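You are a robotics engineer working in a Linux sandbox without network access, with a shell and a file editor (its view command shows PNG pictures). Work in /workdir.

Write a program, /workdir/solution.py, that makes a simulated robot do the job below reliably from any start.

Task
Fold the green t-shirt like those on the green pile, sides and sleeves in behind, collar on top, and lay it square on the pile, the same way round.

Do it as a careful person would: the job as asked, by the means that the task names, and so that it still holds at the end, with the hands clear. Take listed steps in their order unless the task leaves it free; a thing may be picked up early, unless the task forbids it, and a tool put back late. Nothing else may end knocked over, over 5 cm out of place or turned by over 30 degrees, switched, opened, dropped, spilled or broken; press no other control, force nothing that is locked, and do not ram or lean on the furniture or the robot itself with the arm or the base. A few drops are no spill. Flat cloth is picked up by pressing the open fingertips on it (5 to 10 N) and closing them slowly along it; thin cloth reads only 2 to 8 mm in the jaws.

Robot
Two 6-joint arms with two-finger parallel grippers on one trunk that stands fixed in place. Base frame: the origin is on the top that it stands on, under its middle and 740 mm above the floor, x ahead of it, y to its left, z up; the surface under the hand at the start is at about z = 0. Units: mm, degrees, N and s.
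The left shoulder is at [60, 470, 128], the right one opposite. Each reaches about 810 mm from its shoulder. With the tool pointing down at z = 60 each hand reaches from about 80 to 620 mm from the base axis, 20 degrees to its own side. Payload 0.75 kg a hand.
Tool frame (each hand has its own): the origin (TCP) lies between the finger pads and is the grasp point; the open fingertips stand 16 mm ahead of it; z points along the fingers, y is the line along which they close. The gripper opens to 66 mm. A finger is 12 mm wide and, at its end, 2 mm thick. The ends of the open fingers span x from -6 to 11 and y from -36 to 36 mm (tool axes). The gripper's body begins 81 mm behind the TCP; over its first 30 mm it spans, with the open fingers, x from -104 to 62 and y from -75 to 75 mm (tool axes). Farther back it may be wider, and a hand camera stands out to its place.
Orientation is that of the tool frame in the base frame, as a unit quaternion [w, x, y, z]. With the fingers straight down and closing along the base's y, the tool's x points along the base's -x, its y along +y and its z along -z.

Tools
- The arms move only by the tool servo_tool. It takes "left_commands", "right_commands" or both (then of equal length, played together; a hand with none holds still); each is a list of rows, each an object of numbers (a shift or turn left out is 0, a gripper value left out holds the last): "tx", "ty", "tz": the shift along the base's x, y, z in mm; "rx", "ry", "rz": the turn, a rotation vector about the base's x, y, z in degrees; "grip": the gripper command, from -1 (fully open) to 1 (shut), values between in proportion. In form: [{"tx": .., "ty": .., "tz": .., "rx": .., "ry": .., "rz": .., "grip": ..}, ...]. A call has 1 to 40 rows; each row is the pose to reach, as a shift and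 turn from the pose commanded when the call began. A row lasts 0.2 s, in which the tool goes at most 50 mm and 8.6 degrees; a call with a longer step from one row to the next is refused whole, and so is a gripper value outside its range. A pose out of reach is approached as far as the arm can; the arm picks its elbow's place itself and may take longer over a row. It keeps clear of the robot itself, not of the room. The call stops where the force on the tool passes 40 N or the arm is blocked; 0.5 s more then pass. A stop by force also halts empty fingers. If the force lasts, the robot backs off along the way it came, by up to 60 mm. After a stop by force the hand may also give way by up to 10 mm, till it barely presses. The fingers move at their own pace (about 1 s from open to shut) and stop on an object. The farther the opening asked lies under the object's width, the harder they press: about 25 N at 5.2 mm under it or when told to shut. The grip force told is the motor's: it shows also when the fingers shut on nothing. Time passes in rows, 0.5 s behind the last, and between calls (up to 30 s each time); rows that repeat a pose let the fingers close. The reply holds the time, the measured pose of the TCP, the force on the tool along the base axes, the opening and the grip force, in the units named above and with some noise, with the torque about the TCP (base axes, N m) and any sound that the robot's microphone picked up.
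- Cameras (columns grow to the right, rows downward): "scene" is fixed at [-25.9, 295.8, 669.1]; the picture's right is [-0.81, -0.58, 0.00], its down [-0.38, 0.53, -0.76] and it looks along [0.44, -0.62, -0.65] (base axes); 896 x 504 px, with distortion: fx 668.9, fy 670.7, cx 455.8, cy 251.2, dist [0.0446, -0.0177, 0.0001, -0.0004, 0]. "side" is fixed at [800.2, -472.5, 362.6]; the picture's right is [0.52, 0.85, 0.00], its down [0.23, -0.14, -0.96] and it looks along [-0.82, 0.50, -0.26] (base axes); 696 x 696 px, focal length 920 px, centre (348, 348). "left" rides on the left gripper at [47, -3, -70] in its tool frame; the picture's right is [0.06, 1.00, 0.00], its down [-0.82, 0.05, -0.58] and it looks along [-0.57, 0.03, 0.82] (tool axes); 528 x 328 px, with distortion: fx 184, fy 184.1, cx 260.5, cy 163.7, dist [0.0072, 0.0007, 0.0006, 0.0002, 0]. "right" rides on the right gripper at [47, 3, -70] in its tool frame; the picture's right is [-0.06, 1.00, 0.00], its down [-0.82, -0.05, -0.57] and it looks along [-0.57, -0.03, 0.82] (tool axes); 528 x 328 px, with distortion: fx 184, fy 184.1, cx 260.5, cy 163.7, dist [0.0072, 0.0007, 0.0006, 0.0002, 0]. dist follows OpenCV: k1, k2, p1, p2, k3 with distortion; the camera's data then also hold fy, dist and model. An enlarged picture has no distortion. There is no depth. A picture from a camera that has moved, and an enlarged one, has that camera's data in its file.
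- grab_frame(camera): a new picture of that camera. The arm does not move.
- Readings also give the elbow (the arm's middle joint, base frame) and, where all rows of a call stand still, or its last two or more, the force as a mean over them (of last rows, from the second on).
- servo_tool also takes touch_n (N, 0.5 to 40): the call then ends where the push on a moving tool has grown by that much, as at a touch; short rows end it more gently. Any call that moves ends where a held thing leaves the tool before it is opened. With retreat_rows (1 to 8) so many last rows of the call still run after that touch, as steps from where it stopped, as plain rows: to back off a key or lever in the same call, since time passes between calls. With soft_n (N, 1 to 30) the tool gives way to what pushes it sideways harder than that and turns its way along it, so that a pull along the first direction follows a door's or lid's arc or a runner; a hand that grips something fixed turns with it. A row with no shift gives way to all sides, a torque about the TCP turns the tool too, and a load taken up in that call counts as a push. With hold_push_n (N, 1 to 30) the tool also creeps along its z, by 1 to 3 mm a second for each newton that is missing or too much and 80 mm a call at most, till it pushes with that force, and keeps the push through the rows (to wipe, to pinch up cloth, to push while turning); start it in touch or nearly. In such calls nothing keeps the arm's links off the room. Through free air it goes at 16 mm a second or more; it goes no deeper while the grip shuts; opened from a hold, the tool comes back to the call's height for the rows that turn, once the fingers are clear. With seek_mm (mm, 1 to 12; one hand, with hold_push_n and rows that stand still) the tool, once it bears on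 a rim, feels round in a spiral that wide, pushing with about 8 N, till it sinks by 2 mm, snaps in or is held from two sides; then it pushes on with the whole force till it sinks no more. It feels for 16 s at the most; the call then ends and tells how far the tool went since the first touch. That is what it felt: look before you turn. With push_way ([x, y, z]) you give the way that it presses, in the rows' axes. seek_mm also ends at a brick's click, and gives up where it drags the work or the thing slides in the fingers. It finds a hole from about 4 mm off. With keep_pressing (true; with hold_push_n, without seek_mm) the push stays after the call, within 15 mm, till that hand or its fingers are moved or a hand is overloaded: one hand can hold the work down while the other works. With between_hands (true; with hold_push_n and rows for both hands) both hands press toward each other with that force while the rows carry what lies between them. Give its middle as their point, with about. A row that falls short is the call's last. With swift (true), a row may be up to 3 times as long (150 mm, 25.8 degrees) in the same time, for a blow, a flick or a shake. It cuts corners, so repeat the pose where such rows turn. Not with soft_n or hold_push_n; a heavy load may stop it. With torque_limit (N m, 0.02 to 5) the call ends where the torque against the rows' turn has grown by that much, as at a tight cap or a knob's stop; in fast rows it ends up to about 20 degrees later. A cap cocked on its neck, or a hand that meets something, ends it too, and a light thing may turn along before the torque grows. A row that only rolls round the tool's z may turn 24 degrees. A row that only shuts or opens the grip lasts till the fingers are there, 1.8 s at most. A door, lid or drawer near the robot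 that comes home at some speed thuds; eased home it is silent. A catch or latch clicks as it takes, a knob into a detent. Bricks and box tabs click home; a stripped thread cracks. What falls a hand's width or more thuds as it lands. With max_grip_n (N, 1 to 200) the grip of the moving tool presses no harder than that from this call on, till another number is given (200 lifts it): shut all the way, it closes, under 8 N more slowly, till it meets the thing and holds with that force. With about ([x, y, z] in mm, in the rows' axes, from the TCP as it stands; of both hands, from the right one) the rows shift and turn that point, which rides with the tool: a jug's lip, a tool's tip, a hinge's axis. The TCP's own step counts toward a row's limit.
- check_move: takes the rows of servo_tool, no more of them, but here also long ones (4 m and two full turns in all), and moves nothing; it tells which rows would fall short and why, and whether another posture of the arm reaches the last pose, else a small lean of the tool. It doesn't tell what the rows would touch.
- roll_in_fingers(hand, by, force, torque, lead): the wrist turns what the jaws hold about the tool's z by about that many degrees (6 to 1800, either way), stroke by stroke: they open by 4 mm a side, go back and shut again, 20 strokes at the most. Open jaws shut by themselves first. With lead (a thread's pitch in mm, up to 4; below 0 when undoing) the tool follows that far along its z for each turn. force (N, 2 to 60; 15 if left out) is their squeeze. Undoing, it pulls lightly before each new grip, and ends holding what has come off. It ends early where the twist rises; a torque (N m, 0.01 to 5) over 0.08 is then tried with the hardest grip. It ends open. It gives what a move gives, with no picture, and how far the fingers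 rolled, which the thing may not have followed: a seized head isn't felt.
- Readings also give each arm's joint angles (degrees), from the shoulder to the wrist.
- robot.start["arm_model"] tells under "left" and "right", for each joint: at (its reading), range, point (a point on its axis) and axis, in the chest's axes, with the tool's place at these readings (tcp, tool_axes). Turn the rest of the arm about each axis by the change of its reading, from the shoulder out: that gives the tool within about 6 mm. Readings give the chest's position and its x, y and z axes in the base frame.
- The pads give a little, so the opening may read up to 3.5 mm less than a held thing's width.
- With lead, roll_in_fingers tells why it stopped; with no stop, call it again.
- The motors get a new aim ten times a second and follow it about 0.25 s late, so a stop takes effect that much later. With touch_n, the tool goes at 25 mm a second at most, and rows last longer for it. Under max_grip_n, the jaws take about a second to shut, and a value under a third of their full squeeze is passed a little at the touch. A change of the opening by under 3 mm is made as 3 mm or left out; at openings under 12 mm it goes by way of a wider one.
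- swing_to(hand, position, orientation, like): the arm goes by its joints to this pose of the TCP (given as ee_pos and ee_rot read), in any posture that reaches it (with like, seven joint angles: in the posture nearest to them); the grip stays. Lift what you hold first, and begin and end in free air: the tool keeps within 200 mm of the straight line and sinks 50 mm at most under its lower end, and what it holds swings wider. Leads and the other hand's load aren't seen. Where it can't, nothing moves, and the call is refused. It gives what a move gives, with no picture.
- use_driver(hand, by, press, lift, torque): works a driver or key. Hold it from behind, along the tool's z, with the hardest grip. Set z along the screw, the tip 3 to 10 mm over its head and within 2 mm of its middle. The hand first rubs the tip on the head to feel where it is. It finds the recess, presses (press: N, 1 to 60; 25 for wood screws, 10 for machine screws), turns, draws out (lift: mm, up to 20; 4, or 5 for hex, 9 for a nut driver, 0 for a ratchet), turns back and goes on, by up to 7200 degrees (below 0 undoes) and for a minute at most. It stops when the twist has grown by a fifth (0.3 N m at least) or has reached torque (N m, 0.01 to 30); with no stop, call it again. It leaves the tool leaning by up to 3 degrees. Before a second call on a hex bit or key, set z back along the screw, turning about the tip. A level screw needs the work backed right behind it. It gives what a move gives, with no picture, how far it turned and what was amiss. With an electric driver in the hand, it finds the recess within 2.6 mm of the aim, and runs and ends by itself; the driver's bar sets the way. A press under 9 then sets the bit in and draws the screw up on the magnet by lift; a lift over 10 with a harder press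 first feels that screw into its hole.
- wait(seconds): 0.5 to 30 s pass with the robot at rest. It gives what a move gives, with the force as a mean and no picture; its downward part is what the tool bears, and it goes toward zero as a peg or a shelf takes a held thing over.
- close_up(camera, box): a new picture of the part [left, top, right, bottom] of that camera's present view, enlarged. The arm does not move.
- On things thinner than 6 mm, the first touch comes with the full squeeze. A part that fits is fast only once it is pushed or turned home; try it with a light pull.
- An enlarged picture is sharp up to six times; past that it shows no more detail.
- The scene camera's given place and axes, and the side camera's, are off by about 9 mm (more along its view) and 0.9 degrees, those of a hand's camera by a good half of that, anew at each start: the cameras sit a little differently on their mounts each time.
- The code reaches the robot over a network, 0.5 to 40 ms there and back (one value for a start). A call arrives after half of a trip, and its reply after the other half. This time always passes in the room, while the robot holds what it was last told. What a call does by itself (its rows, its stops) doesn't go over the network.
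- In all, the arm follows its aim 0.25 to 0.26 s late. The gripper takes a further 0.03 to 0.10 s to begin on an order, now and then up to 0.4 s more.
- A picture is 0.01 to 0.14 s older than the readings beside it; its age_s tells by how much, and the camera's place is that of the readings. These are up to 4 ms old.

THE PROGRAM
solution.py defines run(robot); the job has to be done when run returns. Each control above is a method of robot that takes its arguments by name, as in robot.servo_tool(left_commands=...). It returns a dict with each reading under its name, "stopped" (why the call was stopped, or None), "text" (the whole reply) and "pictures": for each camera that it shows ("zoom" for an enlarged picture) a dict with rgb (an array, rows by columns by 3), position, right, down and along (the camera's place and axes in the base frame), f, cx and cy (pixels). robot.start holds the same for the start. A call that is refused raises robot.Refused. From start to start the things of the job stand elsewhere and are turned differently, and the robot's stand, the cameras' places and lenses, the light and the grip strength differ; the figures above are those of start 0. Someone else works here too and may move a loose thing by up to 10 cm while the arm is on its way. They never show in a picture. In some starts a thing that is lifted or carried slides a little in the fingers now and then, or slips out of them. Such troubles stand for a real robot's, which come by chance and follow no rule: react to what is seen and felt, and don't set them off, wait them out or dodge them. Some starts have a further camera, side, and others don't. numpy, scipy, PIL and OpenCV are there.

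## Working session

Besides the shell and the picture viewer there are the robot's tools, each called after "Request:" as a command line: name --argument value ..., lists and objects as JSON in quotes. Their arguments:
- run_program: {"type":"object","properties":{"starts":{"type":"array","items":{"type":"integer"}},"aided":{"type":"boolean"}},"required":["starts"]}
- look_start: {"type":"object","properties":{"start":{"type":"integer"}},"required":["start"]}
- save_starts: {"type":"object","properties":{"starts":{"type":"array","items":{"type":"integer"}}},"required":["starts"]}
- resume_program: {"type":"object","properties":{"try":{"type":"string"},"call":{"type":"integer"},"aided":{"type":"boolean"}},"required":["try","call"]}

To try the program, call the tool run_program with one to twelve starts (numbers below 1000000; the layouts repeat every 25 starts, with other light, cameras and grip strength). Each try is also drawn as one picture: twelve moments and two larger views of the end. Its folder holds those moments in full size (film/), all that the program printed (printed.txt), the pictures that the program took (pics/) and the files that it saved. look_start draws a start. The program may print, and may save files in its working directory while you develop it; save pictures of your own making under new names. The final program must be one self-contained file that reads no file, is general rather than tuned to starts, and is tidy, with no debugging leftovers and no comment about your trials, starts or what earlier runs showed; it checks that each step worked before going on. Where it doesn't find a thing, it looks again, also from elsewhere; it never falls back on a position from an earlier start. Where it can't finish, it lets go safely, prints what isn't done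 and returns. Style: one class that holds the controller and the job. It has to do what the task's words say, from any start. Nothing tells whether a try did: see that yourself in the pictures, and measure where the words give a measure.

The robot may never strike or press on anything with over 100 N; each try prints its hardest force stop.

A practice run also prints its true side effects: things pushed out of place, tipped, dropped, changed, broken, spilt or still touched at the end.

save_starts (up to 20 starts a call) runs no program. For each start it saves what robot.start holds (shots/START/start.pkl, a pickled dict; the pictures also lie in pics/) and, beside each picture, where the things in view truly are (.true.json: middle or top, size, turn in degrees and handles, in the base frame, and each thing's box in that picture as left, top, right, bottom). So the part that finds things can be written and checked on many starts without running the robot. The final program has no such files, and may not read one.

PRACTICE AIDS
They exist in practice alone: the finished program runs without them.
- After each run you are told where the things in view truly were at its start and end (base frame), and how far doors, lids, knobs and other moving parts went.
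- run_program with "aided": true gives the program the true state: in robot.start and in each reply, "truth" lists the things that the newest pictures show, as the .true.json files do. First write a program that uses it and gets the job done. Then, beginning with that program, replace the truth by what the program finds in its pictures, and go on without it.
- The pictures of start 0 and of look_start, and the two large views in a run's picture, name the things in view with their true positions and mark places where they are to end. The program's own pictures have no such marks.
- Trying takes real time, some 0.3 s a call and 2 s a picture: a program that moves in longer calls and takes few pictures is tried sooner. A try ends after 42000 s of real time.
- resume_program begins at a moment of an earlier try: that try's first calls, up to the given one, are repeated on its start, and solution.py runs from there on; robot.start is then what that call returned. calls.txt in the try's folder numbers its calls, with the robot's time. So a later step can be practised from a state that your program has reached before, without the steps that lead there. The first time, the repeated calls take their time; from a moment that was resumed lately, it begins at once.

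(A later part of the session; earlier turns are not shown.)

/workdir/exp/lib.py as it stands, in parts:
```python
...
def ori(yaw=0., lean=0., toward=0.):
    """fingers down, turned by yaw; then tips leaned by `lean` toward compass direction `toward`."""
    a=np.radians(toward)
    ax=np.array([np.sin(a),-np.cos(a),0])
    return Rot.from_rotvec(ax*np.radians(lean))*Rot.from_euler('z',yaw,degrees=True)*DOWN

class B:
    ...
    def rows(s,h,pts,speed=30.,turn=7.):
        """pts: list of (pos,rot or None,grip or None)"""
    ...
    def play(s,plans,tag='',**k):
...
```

Request:
run_program --starts '[0,1,2,3]' --aided true

```text
start 0: the program ran to its end; ended at 63 s after 63 calls; force stops 0; side effects: none; picture: runs/005_start0/film.png
truly, at the start (base frame, mm): green t-shirt middle [279.0, -100.0, 2.0], its own corners (two of the hem, then the upper outer ends) [[510.0, 67.0, 2.0], [511.0, -266.0, 2.0], [164.0, -352.0, 3.0], [164.0, 153.0, 3.0]], the middle of its top edge [76.0, -100.0, 2.0], 100% lying open; folded green t-shirt middle [387.0, 282.0, 31.0], turned 80.0 degrees; folded green t-shirt middle [391.0, 295.0, 10.0], turned 77.0 degrees
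truly, at the end (base frame, mm): green t-shirt middle [279.0, -100.0, 2.0], its own corners (two of the hem, then the upper outer ends) [[510.0, 67.0, 2.0], [511.0, -266.0, 2.0], [164.0, -352.0, 3.0], [164.0, 153.0, 3.0]], the middle of its top edge [76.0, -100.0, 2.0], 100% lying open; folded green t-shirt middle [387.0, 282.0, 31.0], turned 80.0 degrees; folded green t-shirt middle [391.0, 295.0, 10.0], turned 77.0 degrees
[1] park t=2.4 real=2 stop=None | l [299.1, 418.3, 308.7] F[3.4, -0.9, 1.8] w66.0 g0.0 | r [301.3, -419.3, 302.1] F[1.9, 0.5, 2.6] w66.0 g0.1
[2] v t=4.8 real=6 stop=None | l [258.5, 76.4, 336.7] F[-3.4, 6.2, -5.7] w66.0 g0.0
[3] v t=7.2 real=8 stop=None | l [128.7, 0.9, 297.5] F[-1.0, 7.8, -4.9] w66.0 g0.1
[4] v t=11.4 real=12 stop=None | l [330.7, 100.1, 329.3] F[-4.1, 5.0, -4.7] w66.0 g0.1
[5] v t=13.4 real=14 stop=None | l [324.0, 72.3, 335.9] F[0.2, 0.8, 0.2] w66.0 g0.0
[6] v t=15.8 real=17 stop=None | l [298.2, 3.2, 206.4] F[1.0, -0.7, 2.1] w66.0 g0.0
[7] v t=20.8 real=21 stop=None | l [299.9, -10.8, 279.2] F[-0.9, 2.1, 0.0] w66.0 g0.0
[8] v t=24.4 real=25 stop=None | l [298.4, 92.4, 326.1] F[4.5, -7.5, 4.3] w66.0 g0.0
[9] v t=28.6 real=29 stop=None | l [434.5, 47.6, 102.0] F[-6.3, 7.6, -1.8] w66.0 g0.0
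[10] v t=31.6 real=32 stop=None | l [154.1, 120.4, 104.4] F[2.2, -3.9, -0.2] w66.0 g0.0
[11] v t=34.6 real=34 stop=None | l [294.9, 299.8, 300.9] F[-2.9, 1.8, -3.5] w66.0 g0.1
[12] v t=36.8 real=37 stop=None | l [304.4, 415.4, 302.6] F[2.8, -1.0, 2.8] w66.0 g0.1
[13] v t=39.9 real=40 stop=None | r [251.4, -99.3, 345.3] F[-2.9, -5.6, -4.7] w66.0 g0.1
[14] v t=42.1 real=43 stop=None | r [130.5, -98.3, 296.0] F[1.1, 4.3, 1.6] w66.0 g0.0
[15] v t=46.3 real=46 stop=None | r [295.9, -201.2, 355.2] F[-2.2, -3.2, -3.8] w66.0 g0.0
[16] v t=48.7 real=49 stop=None | r [300.9, -200.4, 197.8] F[2.5, 3.5, 1.0] w66.0 g0.1
[17] v t=54.5 real=54 stop=None | r [305.2, -83.5, 315.8] F[-2.8, -5.8, -5.8] w66.0 g0.2
[18] v t=56.3 real=56 stop=None | r [304.4, -85.3, 295.2] F[5.2, 7.4, 4.0] w66.0 g0.2
[19] v t=58.0 real=58 stop=None | r [304.1, -85.4, 294.9] F[4.4, 6.9, 4.2] w66.0 g0.1
[20] v t=59.8 real=60 stop=None | r [302.8, -85.0, 294.3] F[5.0, 7.3, 3.8] w66.0 g0.0
[21] v t=61.6 real=62 stop=None | r [302.6, -85.1, 294.5] F[3.7, 5.8, 4.2] w66.0 g0.0

start 1: the program ran to its end; ended at 69 s after 63 calls; force stops 0; side effects: none; picture: runs/005_start1/film.png
truly, at the start (base frame, mm): green t-shirt middle [279.0, -100.0, 2.0], its own corners (two of the hem, then the upper outer ends) [[510.0, 67.0, 2.0], [511.0, -266.0, 2.0], [164.0, -352.0, 3.0], [164.0, 153.0, 3.0]], the middle of its top edge [76.0, -100.0, 2.0], 100% lying open; folded green t-shirt middle [374.0, 284.0, 31.0], turned 107.0 degrees; folded green t-shirt middle [372.0, 287.0, 10.0], turned 104.0 degrees
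truly, at the end (base frame, mm): green t-shirt middle [279.0, -100.0, 2.0], its own corners (two of the hem, then the upper outer ends) [[510.0, 67.0, 2.0], [511.0, -266.0, 2.0], [164.0, -352.0, 3.0], [164.0, 153.0, 3.0]], the middle of its top edge [76.0, -100.0, 2.0], 100% lying open; folded green t-shirt middle [374.0, 284.0, 31.0], turned 107.0 degrees; folded green t-shirt middle [372.0, 287.0, 10.0], turned 104.0 degrees
[1] park t=2.6 real=2 stop=None | l [300.4, 417.7, 306.2] F[1.7, -0.6, -1.1] w66.0 g0.0 | r [301.6, -418.3, 302.8] F[1.9, 0.7, 1.5] w66.0 g0.1
[2] v t=4.9 real=6 stop=None | l [259.7, 80.1, 340.2] F[-3.0, 7.2, -4.0] w66.0 g0.1
[3] v t=7.3 real=8 stop=None | l [128.7, 2.1, 298.1] F[-1.0, 7.5, -5.2] w66.0 g0.1
[4] v t=11.6 real=12 stop=None | l [330.0, 98.9, 326.3] F[-3.7, 3.5, -5.2] w66.0 g0.1
[5] v t=13.9 real=15 stop=None | l [323.2, 65.1, 326.5] F[2.5, -3.5, 0.4] w66.0 g0.1
[6] v t=16.3 real=17 stop=None | l [298.5, 4.3, 205.0] F[0.8, -2.0, 2.2] w66.0 g0.0
[7] v t=21.1 real=21 stop=None | l [300.3, -10.6, 277.7] F[-1.6, 3.3, -1.1] w66.0 g0.1
[8] v t=25.0 real=25 stop=None | l [297.3, 93.2, 324.6] F[2.8, -4.9, 2.4] w66.0 g0.1
[9] v t=29.5 real=29 stop=None | l [436.4, 46.2, 104.0] F[-5.6, 7.4, -1.9] w66.0 g0.0
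[10] v t=32.5 real=32 stop=None | l [153.4, 118.9, 100.0] F[0.7, -4.3, -0.3] w66.0 g0.0
[11] v t=35.4 real=35 stop=None | l [299.0, 300.1, 304.3] F[-2.4, 0.8, -2.4] w66.0 g0.1
[12] v t=37.5 real=38 stop=None | l [304.5, 417.2, 302.0] F[2.7, -1.9, 2.3] w66.0 g0.1
[13] v t=40.8 real=41 stop=None | r [251.9, -99.9, 346.3] F[-2.9, -5.9, -5.1] w66.0 g0.1
[14] v t=42.9 real=43 stop=None | r [128.9, -96.2, 296.2] F[0.8, 4.6, 3.5] w66.0 g0.1
[15] v t=47.1 real=47 stop=None | r [296.6, -202.9, 354.0] F[-3.4, -4.2, -4.3] w66.0 g0.0
[16] v t=49.4 real=50 stop=None | r [301.7, -203.9, 198.9] F[3.7, 3.9, 0.9] w66.0 g0.1
[17] v t=55.2 real=55 stop=None | r [303.3, -86.1, 314.4] F[-2.6, -6.5, -4.4] w66.0 g0.0
[18] v t=57.9 real=58 stop=None | r [297.6, -96.7, 195.4] F[3.2, 6.6, 1.5] w66.0 g0.0
[19] v t=62.0 real=62 stop=None | r [437.1, -242.7, 107.1] F[-0.8, -0.4, 2.4] w66.0 g0.1
[20] v t=65.0 real=65 stop=None | r [152.5, -299.5, 105.5] F[2.4, 2.9, 0.5] w66.0 g0.1
[21] v t=67.9 real=68 stop=None | r [296.4, -418.3, 294.6] F[-2.7, 0.1, -2.7] w66.0 g0.1

start 2: the program ran to its end; ended at 63 s after 63 calls; force stops 0; side effects: none; picture: runs/005_start2/film.png
truly, at the start (base frame, mm): green t-shirt middle [279.0, -100.0, 2.0], its own corners (two of the hem, then the upper outer ends) [[510.0, 67.0, 2.0], [510.0, -266.0, 2.0], [164.0, -352.0, 3.0], [164.0, 152.0, 3.0]], the middle of its top edge [76.0, -100.0, 2.0], 100% lying open; folded green t-shirt middle [247.0, 269.0, 31.0], turned 85.0 degrees; folded green t-shirt middle [249.0, 282.0, 10.0], turned 83.0 degrees
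truly, at the end (base frame, mm): green t-shirt middle [279.0, -100.0, 2.0], its own corners (two of the hem, then the upper outer ends) [[510.0, 67.0, 2.0], [510.0, -266.0, 2.0], [164.0, -352.0, 3.0], [164.0, 152.0, 3.0]], the middle of its top edge [76.0, -100.0, 2.0], 100% lying open; folded green t-shirt middle [247.0, 269.0, 31.0], turned 85.0 degrees; folded green t-shirt middle [249.0, 282.0, 10.0], turned 83.0 degrees
[1] park t=2.8 real=2 stop=None | l [301.1, 419.7, 305.9] F[2.3, -0.8, 0.7] w66.0 g0.1 | r [301.9, -418.4, 302.0] F[2.7, 1.6, 2.1] w66.0 g0.0
[2] v t=5.2 real=6 stop=None | l [264.9, 73.2, 339.5] F[-4.4, 7.6, -11.0] w66.0 g0.0
[3] v t=7.6 real=8 stop=None | l [122.6, 9.5, 299.3] F[-0.5, 8.1, -4.9] w66.0 g0.1
[4] v t=11.9 real=12 stop=None | l [329.7, 97.9, 329.3] F[-4.9, 6.0, -5.3] w66.0 g0.0
[5] v t=13.7 real=14 stop=None | l [324.6, 71.1, 330.1] F[-2.2, 2.4, -1.0] w66.0 g0.0
[6] v t=16.2 real=17 stop=None | l [298.6, 1.9, 205.2] F[0.3, -0.7, 1.8] w66.0 g0.1
[7] v t=21.2 real=21 stop=None | l [300.3, -10.2, 278.5] F[-1.0, 2.0, -0.8] w66.0 g0.0
[8] v t=24.7 real=25 stop=None | l [303.5, 84.0, 325.2] F[0.7, -3.7, -2.5] w66.0 g0.0
[9] v t=29.0 real=29 stop=None | l [429.2, 56.0, 104.1] F[-6.9, 7.4, -1.0] w66.0 g0.1
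[10] v t=31.9 real=32 stop=None | l [155.0, 119.6, 102.8] F[1.4, -5.1, -0.4] w66.0 g0.1
[11] v t=34.9 real=35 stop=None | l [296.6, 299.6, 301.4] F[-3.6, 2.7, -2.2] w66.0 g0.0
[12] v t=37.0 real=38 stop=None | l [305.5, 418.4, 301.1] F[3.8, 0.0, 2.6] w66.0 g0.0
[13] v t=40.1 real=40 stop=None | r [250.4, -101.5, 347.2] F[-3.2, -5.6, -5.6] w66.0 g0.0
[14] v t=42.3 real=43 stop=None | r [131.2, -96.5, 297.0] F[1.2, 4.4, 2.4] w66.0 g0.2
[15] v t=46.5 real=47 stop=None | r [297.8, -202.6, 353.6] F[-3.9, -3.8, -4.6] w66.0 g0.1
[16] v t=48.9 real=50 stop=None | r [302.2, -199.8, 198.7] F[3.7, 3.3, 1.7] w66.0 g0.0
[17] v t=54.6 real=54 stop=None | r [300.9, -85.0, 320.6] F[-0.1, 0.1, 0.9] w66.0 g0.0
[18] v t=56.5 real=57 stop=None | r [301.8, -83.9, 291.4] F[2.7, 3.4, 0.9] w66.0 g0.1
[19] v t=58.2 real=59 stop=None | r [301.6, -83.6, 292.9] F[4.3, 5.0, 2.5] w66.0 g0.1
[20] v t=60.0 real=61 stop=None | r [300.2, -82.6, 293.2] F[6.4, 7.7, 5.9] w66.0 g0.1
[21] v t=62.0 real=63 stop=None | r [299.1, -84.1, 293.9] F[4.0, 6.2, 3.3] w66.0 g0.0

start 3: the program ran to its end; ended at 69 s after 63 calls; force stops 0; side effects: none; picture: runs/005_start3/film.png
truly, at the start (base frame, mm): green t-shirt middle [279.0, -100.0, 2.0], its own corners (two of the hem, then the upper outer ends) [[510.0, 67.0, 2.0], [511.0, -266.0, 2.0], [164.0, -352.0, 3.0], [164.0, 153.0, 3.0]], the middle of its top edge [76.0, -100.0, 2.0], 100% lying open; folded green t-shirt middle [350.0, 247.0, 31.0], turned 94.0 degrees; folded green t-shirt middle [348.0, 253.0, 10.0], turned 92.0 degrees
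truly, at the end (base frame, mm): green t-shirt middle [279.0, -100.0, 2.0], its own corners (two of the hem, then the upper outer ends) [[510.0, 67.0, 2.0], [511.0, -266.0, 2.0], [164.0, -352.0, 3.0], [164.0, 153.0, 3.0]], the middle of its top edge [76.0, -100.0, 2.0], 100% lying open; folded green t-shirt middle [350.0, 247.0, 31.0], turned 94.0 degrees; folded green t-shirt middle [348.0, 253.0, 10.0], turned 92.0 degrees
[1] park t=2.4 real=2 stop=None | l [303.1, 418.3, 308.8] F[2.4, -1.2, 3.1] w65.9 g0.1 | r [300.9, -418.3, 299.3] F[0.2, 0.1, -1.9] w65.9 g0.0
[2] v t=4.8 real=6 stop=None | l [257.9, 80.4, 337.6] F[-3.5, 7.4, -6.7] w65.9 g0.1
[3] v t=7.2 real=8 stop=None | l [128.8, 0.2, 298.7] F[-1.3, 7.7, -4.0] w65.9 g0.1
[4] v t=11.5 real=12 stop=None | l [328.4, 99.5, 329.2] F[-3.1, 5.2, -4.4] w65.9 g0.1
[5] v t=13.4 real=14 stop=None | l [323.4, 72.8, 335.4] F[-1.9, 2.5, -1.6] w65.9 g0.2
[6] v t=16.1 real=17 stop=None | l [298.2, -0.2, 203.4] F[1.1, -0.5, 3.0] w65.9 g0.0
[7] v t=21.1 real=22 stop=None | l [300.7, -11.0, 277.0] F[-2.3, 4.5, -2.2] w65.9 g0.1
[8] v t=24.8 real=26 stop=None | l [298.2, 92.3, 325.7] F[3.4, -8.2, 4.3] w65.9 g0.0
[9] v t=29.2 real=30 stop=None | l [434.9, 46.5, 102.9] F[-2.5, 3.1, -0.5] w65.9 g0.1
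[10] v t=32.2 real=33 stop=None | l [156.4, 121.4, 102.8] F[1.6, -4.8, 0.6] w65.9 g0.1
[11] v t=35.2 real=36 stop=None | l [297.2, 297.2, 301.0] F[-2.8, 0.7, -3.1] w65.9 g0.1
[12] v t=37.4 real=39 stop=None | l [303.4, 418.6, 304.3] F[3.3, -0.9, 1.3] w65.9 g0.0
[13] v t=40.6 real=42 stop=None | r [251.6, -99.9, 346.9] F[-2.9, -5.1, -5.3] w65.9 g0.1
[14] v t=42.8 real=44 stop=None | r [129.8, -96.9, 296.9] F[1.3, 5.3, 2.7] w65.9 g0.2
[15] v t=47.0 real=48 stop=None | r [297.2, -202.5, 352.7] F[-3.7, -3.9, -4.9] w65.9 g0.1
[16] v t=49.4 real=51 stop=None | r [302.9, -202.4, 198.0] F[3.0, 3.8, 2.3] w65.9 g0.0
[17] v t=55.0 real=56 stop=None | r [302.1, -86.9, 312.9] F[-3.8, -6.6, -4.8] w65.9 g0.0
[18] v t=58.0 real=59 stop=None | r [296.9, -97.9, 194.3] F[4.6, 5.7, 1.5] w65.9 g0.0
[19] v t=62.2 real=63 stop=None | r [434.4, -243.0, 108.0] F[-4.5, -1.8, 0.4] w65.9 g0.0
[20] v t=65.2 real=66 stop=None | r [155.5, -299.0, 103.3] F[3.0, 3.0, 0.0] w65.9 g0.1
[21] v t=68.2 real=69 stop=None | r [297.2, -418.5, 296.3] F[-3.2, 0.2, -2.8] w65.9 g0.0
```

```bash
cd /workdir; cat > tools/ld.py <<'E'
import pickle, cv2, numpy as np
def load(f):
    D=pickle.load(open(f,'rb'))
    for c,r,p in D: p['rgb']=cv2.imdecode(p['rgb'],1)
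    return D
def rays(p,uv):
    uv=np.asarray(uv,np.float64).reshape(-1,1,2)
    K=np.array([[p['f'],0,p['cx']],[0,p.get('fy',p['f']),p['cy']],[0,0,1]])
    n=cv2.undistortPoints(uv,K,np.array(p.get('dist',np.zeros(5)),float)).reshape(-1,2)
    return np.c_[n,np.ones(len(n))]
def axes(p): return np.array([p['right'],p['down'],p['along']],float).T
def project(p,X,R=None,c=None):
    R=axes(p) if R is None else R; c=np.array(p['position']) if c is None else c
    q=(X-c)@R; z=np.maximum(q[:,2],1e-3); x=q[:,0]/z; y=q[:,1]/z
    k1,k2,p1,p2,k3=p.get('dist',np.zeros(5)); r2=np.minimum(x*x+y*y,4); s=1+k1*r2+k2*r2*r2
    xd=x*s+2*p1*x*y+p2*(r2+2*x*x); yd=y*s+p1*(r2+2*y*y)+2*p2*x*y
    return np.c_[p['f']*xd+p['cx'],p.get('fy',p['f'])*yd+p['cy']]
def ortho(p,z=3,R=None,c=None,x=(600,0),y=(550,-450),s=1.):
    xs=np.arange(x[0],x[1],-s); ys=np.arange(y[0],y[1],-s)
    Y,X=np.meshgrid(ys,xs); uv=project(p,np.c_[X.ravel(),Y.ravel(),np.full(X.size,z)],R,c).astype(np.float32).reshape(*X.shape,2)
    return cv2.remap(p['rgb'],uv[...,0],uv[...,1],cv2.INTER_LINEAR)
E
python3 - <<'E'
import sys; sys.path.insert(0,'tools')
from ld import *
D=load('runs/005_start1/data.pkl')
ims=[]
for i,(c,r,p) in enumerate(D):
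    if c in('left','right'):
        im=cv2.resize(p['rgb'][...,::-1],(396,246)).copy(); cv2.putText(im,f'{i}{c}',(5,240),0,.7,(0,0,255),2); ims.append(im)
cv2.imwrite('view/m.png',np.vstack([np.hstack(ims[i:i+4]) for i in range(0,20,4)]))
E
```

```text
(no output)
```

View /workdir/view/m.png

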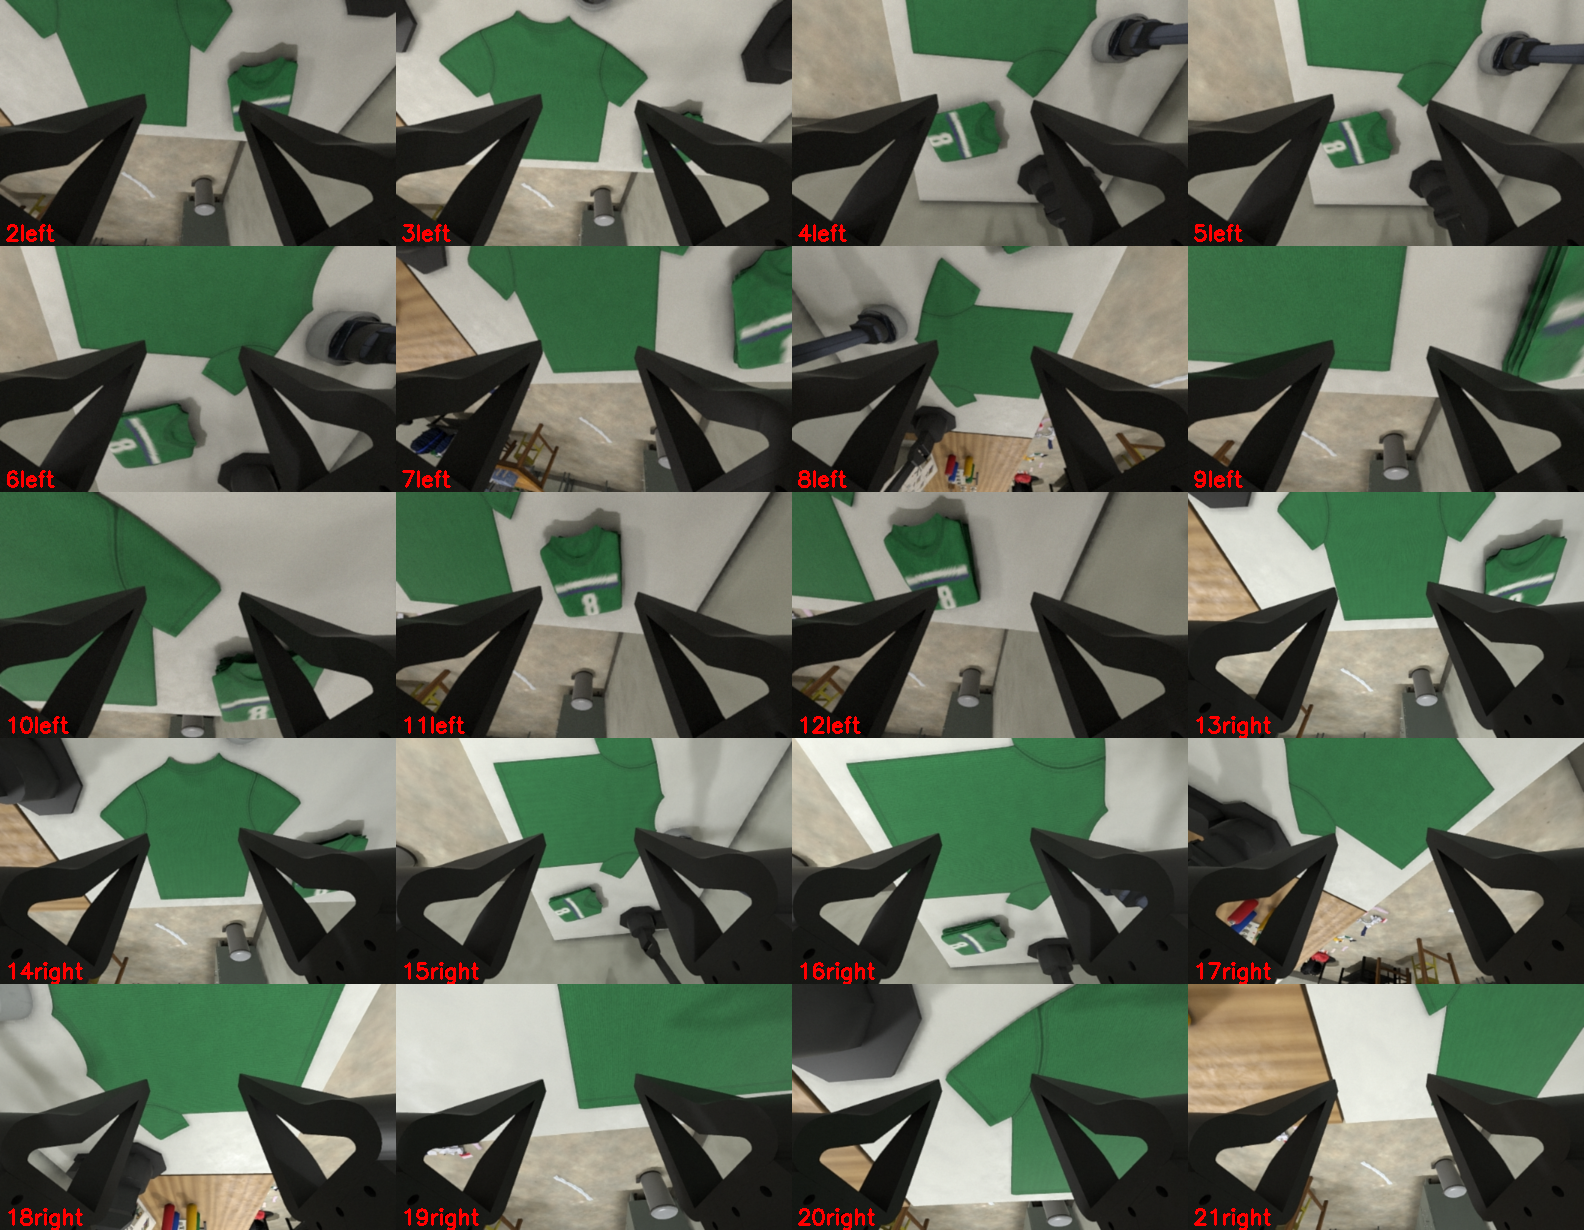

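```bash
cd /workdir; cat > tools/calib1.py <<'E'
import sys; sys.path.insert(0,'tools')
from ld import *
from scipy.optimize import least_squares
from scipy.spatial.transform import Rotation as Rot
def greenness(rgb):
    f=cv2.GaussianBlur(rgb.astype(np.float32),(0,0),0.7)
    return (f[...,1]-np.maximum(f[...,0],f[...,2]))/(f[...,1]+12)
def edge_pts(p):
    g=greenness(p['rgb']); m=(g>0.16).astype(np.uint8)
    V=p['rgb'].astype(float).min(2)
    bright=cv2.dilate(V,np.ones((7,7)))>70
    cs,_=cv2.findContours(m,cv2.RETR_EXTERNAL,cv2.CHAIN_APPROX_NONE)
    out=[]
    for c in cs:
        if cv2.contourArea(c)<300: continue
        c=c[:,0]; H,W=m.shape
        k=bright[c[:,1],c[:,0]]&(c[:,0]>2)&(c[:,1]>2)&(c[:,0]<W-3)&(c[:,1]<H-3)
        out.append(c[k])
    return np.vstack(out)
def hit(p,uv,R,c,z=3):
    d=rays(p,uv)@R.T; return c+d*((z-c[2])/d[:,2])[:,None]
if __name__=='__main__':
    D=load('runs/005_start1/data.pkl')
    c,r,p=D[14]
    g=greenness(p['rgb']); m=(g>0.16).astype(np.uint8)
    cs,_=cv2.findContours(m,cv2.RETR_EXTERNAL,cv2.CHAIN_APPROX_NONE); cc=max(cs,key=cv2.contourArea)
    ap=cv2.approxPolyDP(cc,2,True)[:,0]; print(ap.tolist())
    T=np.array([[510,67,2],[511,-266,2],[164,-352,3],[164,153,3.]])
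    uv0=project(p,T); print(uv0)
    uv=np.array([ap[np.argmin(np.linalg.norm(ap-q,axis=1))] for q in uv0],float)
    R0=axes(p); c0=np.array(p['position'])
    def f(x): return np.r_[(project(p,T,Rot.from_rotvec(x[:3]).as_matrix()@R0,c0+x[3:])-uv).ravel(),x[3:]/20]
    s=least_squares(f,np.zeros(6)); print(np.degrees(s.x[:3]),s.x[3:],s.fun)
    R=Rot.from_rotvec(s.x[:3]).as_matrix()@R0; cpos=c0+s.x[3:]
    print(np.round(hit(p,ap,R,cpos)[:,:2]).tolist())
    o=ortho(p,3,R,cpos,x=(620,-100),y=(620,-600))
    for x in range(-100,620,100): cv2.line(o,(0,620-x),(1220,620-x),(255,0,0),1); cv2.putText(o,str(x),(2,618-x),0,.5,(255,0,0),1)
    for y in range(-600,620,100): cv2.line(o,(620-y,0),(620-y,720),(255,0,0),1); cv2.putText(o,str(y),(622-y,12),0,.5,(255,0,0),1)
    cv2.imwrite('view/m.png',o[...,::-1])
E
python3 tools/calib1.py
```

```text
[[398, 82], [358, 54], [309, 33], [292, 21], [279, 30], [260, 35], [238, 33], [225, 26], [213, 39], [161, 73], [135, 98], [134, 105], [166, 135], [189, 128], [195, 129], [198, 139], [195, 155], [215, 214], [320, 211], [325, 208], [332, 176], [318, 137], [320, 122], [324, 120], [363, 128], [397, 91]]
[[324.37549431 208.93739699]
 [211.65442592 212.47126665]
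 [129.09335113  94.30003232]
 [401.06662049  78.94558548]]
[ 1.35030437  0.41847436 -0.02834988] [ -5.58827071 -14.92393068   9.08340113] [ 0.22165857  0.13659213 -0.51069942 -0.30636837  0.07115625  0.23761388
  0.0357973  -0.11934378 -0.27941354 -0.74619653  0.45417006]
[[164.0, 153.0], [113.0, 66.0], [78.0, -22.0], [61.0, -51.0], [72.0, -72.0], [76.0, -103.0], [72.0, -139.0], [62.0, -159.0], [78.0, -182.0], [123.0, -286.0], [163.0, -352.0], [177.0, -360.0], [245.0, -320.0], [232.0, -265.0], [235.0, -253.0], [259.0, -253.0], [300.0, -270.0], [511.0, -264.0], [521.0, 53.0], [508.0, 66.0], [386.0, 66.0], [271.0, 16.0], [235.0, 16.0], [231.0, 24.0], [255.0, 112.0], [181.0, 157.0]]
```

View /workdir/view/m.png

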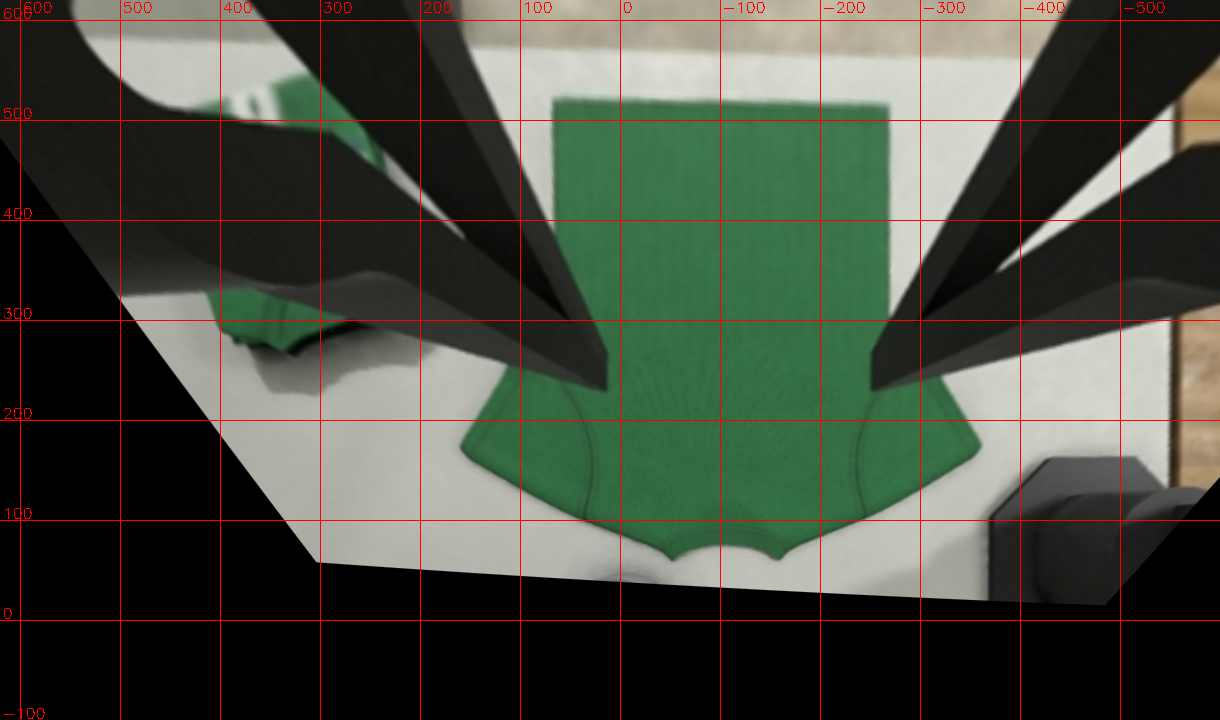

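```bash
cd /workdir; cat > tools/calib2.py <<'E'
import sys; sys.path.insert(0,'tools')
from calib1 import *
from scipy.ndimage import map_coordinates
np.set_printoptions(precision=1,suppress=True,linewidth=160)
def subedges(p):
    """subpixel border points between green cloth and the bright top"""
    f=p['rgb'].astype(np.float32); g=greenness(p['rgb']); m=(g>0.16).astype(np.uint8)
    ms=cv2.GaussianBlur(m.astype(np.float32),(0,0),1.5); gy,gx=np.gradient(ms)
    cs,_=cv2.findContours(m,cv2.RETR_EXTERNAL,cv2.CHAIN_APPROX_NONE)
    c=np.vstack([c[:,0] for c in cs if cv2.contourArea(c)>200]); H,W=m.shape
    c=c[(c[:,0]>4)&(c[:,1]>4)&(c[:,0]<W-5)&(c[:,1]<H-5)][::2]
    n=-np.c_[gx[c[:,1],c[:,0]],gy[c[:,1],c[:,0]]]; n/=np.linalg.norm(n,axis=1,keepdims=True)+1e-9
    t=np.arange(-3,4.01,.5); P=c[:,None]+n[:,None]*t[None,:,None]
    prof=map_coordinates(f[...,0]+f[...,2],[P[...,1],P[...,0]],order=1)
    lo=prof[:,:2].mean(1); hi=prof[:,-2:].mean(1); k=(hi>lo+70)&(hi>150)
    fr=np.clip((hi[:,None]-prof)/(hi-lo+1e-6)[:,None],0,1); s=t[0]-.25+fr.sum(1)*.5
    return (c+n*s[:,None])[k]
def poly(t):
    half=np.array([[76,0],[t[0],25],[t[1],42],[t[2],t[3]],[t[4],70],[t[5],135],[t[6],195],[164,252.5],[t[7],t[8]],[t[9],t[10]],[510.5,166.5]])
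    return np.vstack([half,half[:0:-1]*[1,-1]])+[0,-99.7]
def dist(P,Q):
    A=Q; Bv=np.roll(Q,-1,0)-Q; d=P[:,None]-A; s=np.clip((d*Bv).sum(2)/(Bv*Bv).sum(1),0,1)
    e=d-s[...,None]*Bv; n=np.linalg.norm(e,axis=2); i=n.argmin(1); j=np.arange(len(P))
    return n[j,i]*np.sign(Bv[i,0]*e[j,i,1]-Bv[i,1]*e[j,i,0])
def fit(p,ry,Q,x0=None):
    R0=axes(p); c0=np.array(p['position'])
    def pts(x):
        d=ry@(Rot.from_rotvec(x[:3]).as_matrix()@R0).T; c=c0+x[3:]; s=(2.5-c[2])/np.minimum(d[:,2],-.05); return (c+d*s[:,None])[:,:2],s*np.linalg.norm(d,axis=1)/np.abs(d[:,2]/np.linalg.norm(d,axis=1))**.5/184
    x=np.zeros(6) if x0 is None else x0
    for gate in (45,20,8,5):
        P,w=pts(x); k=np.abs(dist(P,Q))<gate
        s=least_squares(lambda x:np.r_[(dist(pts(x)[0],Q)/w)[k]/3,x[3:]/12,x[:3]/.08],x,loss='soft_l1',f_scale=max(.3,gate/15),x_scale=[.01]*3+[3]*3); x=s.x
    return x,pts(x)[0][k],w[k],np.std(s.fun[:-6])*3
if __name__=='__main__':
    t=np.array([73,67,61,53,73,100,132,255,207,235,166.])
    V=[]
    for s in range(4):
        for i,(c,r,p) in enumerate(load(f'runs/005_start{s}/data.pkl')):
            if i in (0,1,2,3,4,6,8,13,14,15,16): V.append([s,i,c,r,p,rays(p,subedges(p)),None])
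    for it in range(3):
        allP=[];allw=[]
        for v in V:
            v[6],P,w,e=fit(v[4],v[5],poly(t),v[6]); allP.append(P); allw.append(w)
            if it==2:
                R0=axes(v[4]); print(v[0],v[1],v[2][:2],'rot',np.degrees(v[6][:3]),'cam',np.degrees(R0.T@v[6][:3]),'pos',v[6][3:],len(P),round(e,2))
        P=np.vstack(allP); w=np.concatenate(allw)
        t=least_squares(lambda t:dist(P,poly(t))/w,t,loss='soft_l1').x
    print(t)
    pickle.dump([(v[0],v[1],v[2],v[3],{k:x for k,x in v[4].items() if k!='rgb'},v[6]) for v in V],open('tools/fits.pkl','wb'))
E
time python3 tools/calib2.py
```

```text
0 0 sc rot [ 1.  -0.3 -0.7] cam [-0.6  0.   1.1] pos [ 1.  -1.  -5.2] 374 0.29
0 1 si rot [ 0.1 -0.7 -0.4] cam [-0.6  0.5 -0.3] pos [-33.    8.1  -2.6] 475 0.26
0 2 le rot [ 0.3  0.3 -2.3] cam [ 0.3 -1.   2. ] pos [-21.1   3.   -6.7] 209 0.55
0 3 le rot [ 0.8  1.4 -2.2] cam [ 1.4 -0.5  2.4] pos [ -4.4   3.3 -14.2] 302 0.66
0 4 le rot [-1.9 -0.8 -2. ] cam [ 2.  -1.5  1.5] pos [-28.8   9.3  -3. ] 190 0.39
0 6 le rot [-1.5  0.1 -1.5] cam [ 1.5 -0.4  1.5] pos [-19.9   7.2  -5. ] 227 0.4
0 8 le rot [-0.3  1.1 -1.9] cam [-0.2 -2.   0.9] pos [-7.7  0.3 -6.1] 262 0.6
0 13 ri rot [-1.5 -4.1  1.6] cam [-4.2 -0.2 -2. ] pos [-24.    2.  -11.3] 218 0.38
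0 14 ri rot [-1.4 -3.8  2.1] cam [-3.9  0.3 -2.4] pos [ -6.7   1.3 -17.3] 291 0.46
0 15 ri rot [-3.1 -2.9  1.4] cam [ 3.  -1.8 -2.8] pos [-26.   12.7   0.1] 267 0.42
0 16 ri rot [-3.1 -2.4  2.5] cam [ 3.  -0.7 -3.5] pos [-15.3   9.    1. ] 340 0.46
1 0 sc rot [0.3 0.1 0.5] cam [ 0.2 -0.2 -0.5] pos [-9.1  2.2 -6.5] 343 0.18
1 1 si rot [-0.9 -0.1 -0.5] cam [-0.9  0.4  0.5] pos [-11.5   5.7   4.8] 512 0.18
1 2 le rot [-0.1 -1.1  1.5] cam [-1.1  0.7 -1.4] pos [-25.3  -2.5  -3.3] 207 0.55
1 3 le rot [0.5 0.3 1.4] cam [ 0.3  1.2 -0.8] pos [-9.6 -3.6 -8. ] 301 0.67
1 4 le rot [-2.2 -0.4  1.7] cam [ 2.2  0.5 -1.7] pos [-25.1   6.7   4.6] 188 0.37
1 6 le rot [-1.6  0.4  2. ] cam [ 1.5  1.3 -1.6] pos [-17.1   3.    2.8] 227 0.38
1 8 le rot [-1.2 -0.4  1.9] cam [-1.3  1.3 -1.4] pos [-13.1   0.6  -0.2] 256 0.6
1 13 ri rot [ 0.5 -2.1  0.1] cam [-2.1  0.5  0.3] pos [-27.7  -1.9  -1.2] 215 0.41
1 14 ri rot [ 0.2 -0.6 -0.5] cam [-0.5 -0.1  0.6] pos [-11.1  -2.4  -6.1] 273 0.44
1 15 ri rot [ 0.7 -0.8 -0.4] cam [-0.8 -0.8 -0.1] pos [-19.5   1.6   6.2] 261 0.42
1 16 ri rot [ 1.1 -0.1 -1.4] cam [-1.1 -0.8  1.1] pos [-14.8   0.2   5.6] 321 0.42
2 0 sc rot [-1.2 -2.5 -0.3] cam [-2.7 -0.2  0.5] pos [-46.7  -0.8  -2.8] 402 0.24
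2 1 si rot [-0.3 -0.6 -0.4] cam [-0.   0.5 -0.5] pos [-15.2   9.2   3.1] 414 0.27
2 2 le rot [ 4.6 -2.9  3.5] cam [-3.3  5.6 -0. ] pos [ -2.6 -13.8 -17.1] 181 0.25
2 3 le rot [ 2.6 -4.8  2.2] cam [-4.8  3.3 -0.7] pos [  2.2   0.5 -35.1] 253 0.74
2 4 le rot [ 2.5 -3.5  3. ] cam [-2.3 -1.9 -4.3] pos [-16.7  14.9 -20. ] 177 0.39
2 6 le rot [ 3.6 -3.8  0.9] cam [-3.4 -3.2 -2.5] pos [ -9.2   7.7 -22.7] 244 0.41
2 8 le rot [ 3.4 -2.9  3.4] cam [ 3.2  4.5 -0.9] pos [-20.2 -10.1 -17.8] 285 0.63
2 13 ri rot [ 3.3 -0.5  3.1] cam [-0.3  4.5 -0.6] pos [-33.4   1.4 -10.2] 233 0.42
2 14 ri rot [2.9 2.  1.9] cam [ 2.1  3.4 -0. ] pos [-20.4  -0.5 -13.6] 273 0.46
2 15 ri rot [3.8 0.8 2.7] cam [-3.7  2.5 -1.8] pos [-17.2   2.2  -4.7] 277 0.34
2 16 ri rot [3.9 1.5 0.5] cam [-3.8  1.7  0.6] pos [-13.8   4.7  -4.9] 236 0.42
3 0 sc rot [ 0.2 -1.1  0.8] cam [-1.1 -0.6 -0.4] pos [-21.3  -7.2   5.7] 404 0.23
3 1 si rot [-0.8 -0.6  1. ] cam [-0.9 -0.8 -0.8] pos [-0.1 23.9 -0.1] 364 0.19
3 2 le rot [ 2.1 -3.9  0.7] cam [-4.   2.   0.4] pos [-14.8 -19.  -13.7] 201 0.38
3 3 le rot [-0.3 -4.2  0. ] cam [-4.2 -0.5 -0.4] pos [ -6.5  -6.  -30.8] 291 0.69
3 4 le rot [ 0.  -5.9  0.6] cam [ 0.3 -5.  -3.2] pos [-29.3   6.1 -15.9] 189 0.38
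3 6 le rot [ 0.6 -5.6 -1.1] cam [-0.2 -5.6 -1.4] pos [-21.5   0.8 -17.8] 234 0.39
3 8 le rot [ 1.4 -3.9  0.9] cam [1.1 3.8 1.4] pos [-20.3 -16.5 -16.9] 280 0.64
3 13 ri rot [ 1.2 -1.1  1.1] cam [-1.1  1.7 -0.1] pos [-18.4  -5.4  -9.8] 230 0.43
3 14 ri rot [1.1 0.5 0.6] cam [0.5 1.2 0.2] pos [ -3.6  -6.3 -13.7] 286 0.46
3 15 ri rot [1.3 0.7 0.9] cam [-1.2  1.1 -0.3] pos [-11.9   7.2  -3.7] 266 0.38
3 16 ri rot [ 1.7  1.1 -0.3] cam [-1.6  0.8  0.9] pos [-8.4  7.4 -4. ] 296 0.4
[ 73.7  67.1  60.6  50.9  74.   98.5 128.8 258.5 204.4 242.3 164.4]
real	0m15.905s
user	0m16.129s
sys	0m0.846s
```

```bash
cd /workdir; cat > tools/calib3.py <<'E'
import sys; sys.path.insert(0,'tools')
import calib2
from calib2 import *
from scipy.sparse import lil_matrix
def poly(t):
    half=np.array([[t[13],0],[t[0],25],[t[1],42],[t[2],t[3]],[t[4],70],[t[5],135],[t[6],195],[t[11],t[12]],[t[7],t[8]],[t[9],t[10]],[t[14],t[15]]])
    return np.vstack([half,half[:0:-1]*[1,-1]])+[0,-99.7]
if __name__=='__main__':
  t=np.array([73,67,61,53,73,100,132,260,207,243,166.,172,260,76,511,167])
  V=[]
  for s in range(4):
    for i,(c,r,p) in enumerate(load(f'runs/005_start{s}/data.pkl')):
        if i in (0,1,2,3,4,6,8,13,14,15,16): V.append([s,i,c,r,p,rays(p,subedges(p)),None])
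  def pts(v,x):
    p=v[4]; d=v[5]@(Rot.from_rotvec(x[:3]).as_matrix()@axes(p)).T; c=np.array(p['position'])+x[3:]; s=(2.5-c[2])/np.minimum(d[:,2],-.05); return (c+d*s[:,None])[:,:2],s*np.linalg.norm(d,axis=1)/np.abs(d[:,2]/np.linalg.norm(d,axis=1))**.5/184
  for v in V:
    v[6],P,w,e=fit(v[4],v[5],poly(t)); v[5]=v[5][np.abs(dist(pts(v,v[6])[0],poly(t)))<7]
  def res(z):
    Q=poly(z[:16]); out=[]
    for j,v in enumerate(V):
        x=z[16+6*j:22+6*j]; P,w=pts(v,x); out.append(np.r_[dist(P,Q)/w,x[3:]/10,x[:3]/(.08 if v[1]>1 else .012)])
    out.append([(z[13]-76)/.1,(z[14]-511)/.1])
    return np.concatenate(out)
  z=np.r_[t,np.concatenate([v[6] for v in V])]; n=len(res(z)); S=lil_matrix((n,len(z))); S[:,:16]=1; a=0
  for j,v in enumerate(V): m=len(v[5])+6; S[a:a+m,16+6*j:22+6*j]=1; a+=m
  from scipy.optimize._numdiff import approx_derivative, group_columns
  S=S.tocsr(); G=group_columns(S)
  for it in range(8):
    r=res(z); J=approx_derivative(res,z,sparsity=(S,G),abs_step=1e-4,method='2-point').toarray(); w=1/np.sqrt(1+(r/.7)**2)
    z=z-np.linalg.solve((J.T*w)@J+1e-6*np.eye(len(z)),(J.T*w)@r)
  print(z[:16],np.std(res(z)))
  for j,v in enumerate(V):
    x=v[6]=z[16+6*j:22+6*j]; print(v[0],v[1],v[2][:2],'rot',np.degrees(x[:3]),'cam',np.degrees(axes(v[4]).T@x[:3]),'pos',x[3:])
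  pickle.dump([(v[0],v[1],v[2],v[3],{k:x for k,x in v[4].items() if k!='rgb'},v[6]) for v in V],open('tools/fits.pkl','wb'))
E
time python3 tools/calib3.py
```

```text
[ 73.3  66.7  59.2  52.2  72.9  97.9 127.7 264.  204.2 247.2 166.1 170.1 262.7  76.  511.  165.2] 0.19216393008822533
0 0 sc rot [ 0.9  0.2 -0.4] cam [-0.9  0.   0.5] pos [ 3.7 -1.7 -0.5]
0 1 si rot [-0.4  0.2  0.4] cam [-0.  -0.5  0.3] pos [-4.7 11.8 -1.7]
0 2 le rot [-0.1  2.9 -2.9] cam [ 2.9 -1.6  2.4] pos [ 5.   7.7 -1.1]
0 3 le rot [ 0.7  3.  -2.5] cam [ 2.9 -0.8  2.6] pos [ 5.8  6.6 -2.6]
0 4 le rot [-1.1  2.2 -2.8] cam [0.9 0.8 3.6] pos [-1.2  4.  -3. ]
0 6 le rot [-1.2  2.6 -1.7] cam [1.  1.7 2.6] pos [-0.8  6.  -4. ]
0 8 le rot [-0.3  2.3 -3. ] cam [-0.  -3.6  1.2] pos [ 6.6  1.8 -4.6]
0 13 ri rot [-2.  -1.3  1.5] cam [-1.5 -0.7 -2.3] pos [ 1.7  6.5 -3.8]
0 14 ri rot [-1.5 -2.1  2.1] cam [-2.3  0.1 -2.5] pos [ 3.9  3.5 -5.1]
0 15 ri rot [-2.9 -0.5  1.7] cam [ 3.   0.3 -1.7] pos [-3.9 11.2  2.8]
0 16 ri rot [-2.9 -1.   2.9] cam [ 2.9  0.7 -3. ] pos [-3.9  7.6  2. ]
1 0 sc rot [ 0.7  0.6 -0.1] cam [ 0.9  0.2 -0. ] pos [ 2.9 -9.5 -1.8]
1 1 si rot [-0.9 -0.2  0.3] cam [-0.9 -0.4  0.2] pos [0.4 8.6 5.6]
1 2 le rot [-0.1  1.6  0.9] cam [ 1.6  0.5 -0.7] pos [ 0.7 -0.1  4.8]
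1 3 le rot [0.5 1.9 1.2] cam [ 1.8  1.2 -0.6] pos [ 0.7 -1.1  3.9]
1 4 le rot [-1.2  2.5  0.9] cam [1.1 2.7 0.3] pos [2.5 0.8 4.2]
1 6 le rot [-1.2  2.9  1.9] cam [ 1.   3.5 -0.5] pos [2.6 2.2 3.5]
1 8 le rot [-1.1  0.9  0.9] cam [-1.1 -0.3 -1.2] pos [1.9 2.1 2.1]
1 13 ri rot [ 0.1  0.8 -0.1] cam [0.8 0.  0.1] pos [-0.4  1.1  7.5]
1 14 ri rot [ 0.2  1.2 -0.4] cam [ 1.2 -0.1  0.5] pos [ 0.1 -3.   7.3]
1 15 ri rot [ 0.9  1.2 -0.2] cam [-0.8  1.   0.8] pos [-0.7  0.   8.1]
1 16 ri rot [ 1.2  1.1 -1. ] cam [-1.2  0.4  1.5] pos [-5.  -1.3  6.4]
2 0 sc rot [-1.5 -0.1 -0. ] cam [-0.5 -1.   1. ] pos [-4.9  1.3 -6.4]
2 1 si rot [-0.1 -0.1  0.1] cam [-0.1 -0.  -0.2] pos [-3.   7.4  3.3]
2 2 le rot [ 4.  -1.4  2.7] cam [-1.7  4.7  0.3] pos [ 14.1  -7.6 -16.4]
2 3 le rot [ 3.3 -3.   2.3] cam [-3.   4.  -0.3] pos [ 13.1  -3.5 -21. ]
2 4 le rot [ 4.4 -0.6  1.9] cam [-4.3  0.  -2.1] pos [  9.8   3.8 -21.1]
2 6 le rot [ 4.2 -1.4  0.8] cam [-4.1 -1.2 -1.5] pos [  8.9   5.9 -22.6]
2 8 le rot [ 3.6 -1.2  2.4] cam [ 3.5  2.6 -1.1] pos [ -2.4  -8.9 -14.3]
2 13 ri rot [3.4 2.3 3.1] cam [ 2.5  4.5 -0.6] pos [-8.1  1.4 -0.4]
2 14 ri rot [3.  3.7 1.9] cam [ 3.9  3.4 -0. ] pos [-9.8 -1.1  0. ]
2 15 ri rot [4.  2.2 2.8] cam [-3.7  3.7 -1. ] pos [-3.6  1.  -3.3]
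2 16 ri rot [4.3 2.2 0.1] cam [-4.2  2.1  1.3] pos [-9.2  0.5 -4.4]
3 0 sc rot [0.3 0.3 0.6] cam [ 0.2 -0.3 -0.7] pos [ 5.1 -8.6  1. ]
3 1 si rot [-0.3 -0.3  0.4] cam [-0.4 -0.3 -0.4] pos [-1.3 10.9  0.2]
3 2 le rot [ 1.1 -2.3  0.1] cam [-2.3  0.9  0.5] pos [  4.6 -10.3 -14.3]
3 3 le rot [ 0.  -2.5  0.1] cam [-2.5 -0.1 -0.1] pos [  3.9  -7.4 -17.7]
3 4 le rot [ 1.3 -2.8 -0.3] cam [-1.1 -2.7 -1.1] pos [ -1.7  -1.6 -15.7]
3 6 le rot [ 1.  -3.3 -1.2] cam [-0.8 -3.5 -0.3] pos [ -3.6  -0.8 -16.8]
3 8 le rot [ 1.5 -2.3 -0. ] cam [1.4 2.  1.3] pos [ -3.6 -15.5 -13.3]
3 13 ri rot [1.3 1.8 1.1] cam [ 1.8  1.6 -0.2] pos [ 8.2 -6.  -1.3]
3 14 ri rot [1.3 2.3 0.6] cam [2.4 1.3 0.1] pos [ 8.2 -7.4 -0.3]
3 15 ri rot [1.4 2.1 1. ] cam [-1.2  2.4  0.4] pos [ 1.8  6.2 -2.4]
3 16 ri rot [ 1.7  1.9 -0.2] cam [-1.6  1.6  1.3] pos [-2.   7.2 -3.1]
real	0m9.776s
user	0m10.110s
sys	0m0.187s
```

```bash
cd /workdir; cat > exp/e3.py <<'E'
def run(robot):
    b=B(robot); data=[]; b.show=lambda *a,**k:None
    def snap(c):
        r=robot.grab_frame(camera=c); p=r['pictures'][c]
        data.append((c,{k:v for k,v in r.items() if k not in('pictures','text')},p))
    L=[([130,0,300],ori(0)),([130,50,180],ori(-20)),([150,200,300],ori(-40)),([300,150,300],ori(-90)),([300,50,160],ori(-90)),([430,120,250],ori(-130)),([420,0,150],ori(-170,20,-60)),([300,250,200],ori(-90,15,-90)),([300,50,250],ori(-45)),([300,0,250],ori(0,10,-90)),([300,-30,200],ori(80,20,-90)),([200,-60,130],ori(30,10,-90)),([200,250,300],ori(-30)),([300,420,300],ori(0))]
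    R=[([130,-100,300],ori(0)),([130,-200,180],ori(20)),([150,-280,300],ori(40)),([300,-300,300],ori(90)),([300,-250,160],ori(90)),([450,-300,250],ori(130)),([480,-100,200],ori(175,10,60)),([300,-400,200],ori(90,15,90)),([300,-200,250],ori(45)),([300,-100,250],ori(0,10,90)),([300,-130,200],ori(-70,10,90)),([200,-60,130],ori(-30,10,90)),([200,-250,300],ori(30))]
    b.play({'left':b.rows('left',[([300,420,300],ori(0),-1)],45),'right':b.rows('right',[([300,-420,300],ori(0),-1)],45)},'park')
    snap('scene')
    for h,S in (('left',L),('right',R)):
        for p,Q in S:
            b.play({h:b.rows(h,[(p,Q,None)],45)},'v'); b.last=robot.wait(seconds=0.5); snap(h)
    for c,r,p in data: p['rgb']=cv2.imencode('.png',p['rgb'])[1]; p['model_']=robot.start['arm_model']
    pickle.dump(data,open('data.pkl','wb'))
E
cat exp/lib.py exp/e3.py > solution.py
```

```text
(no output)
```

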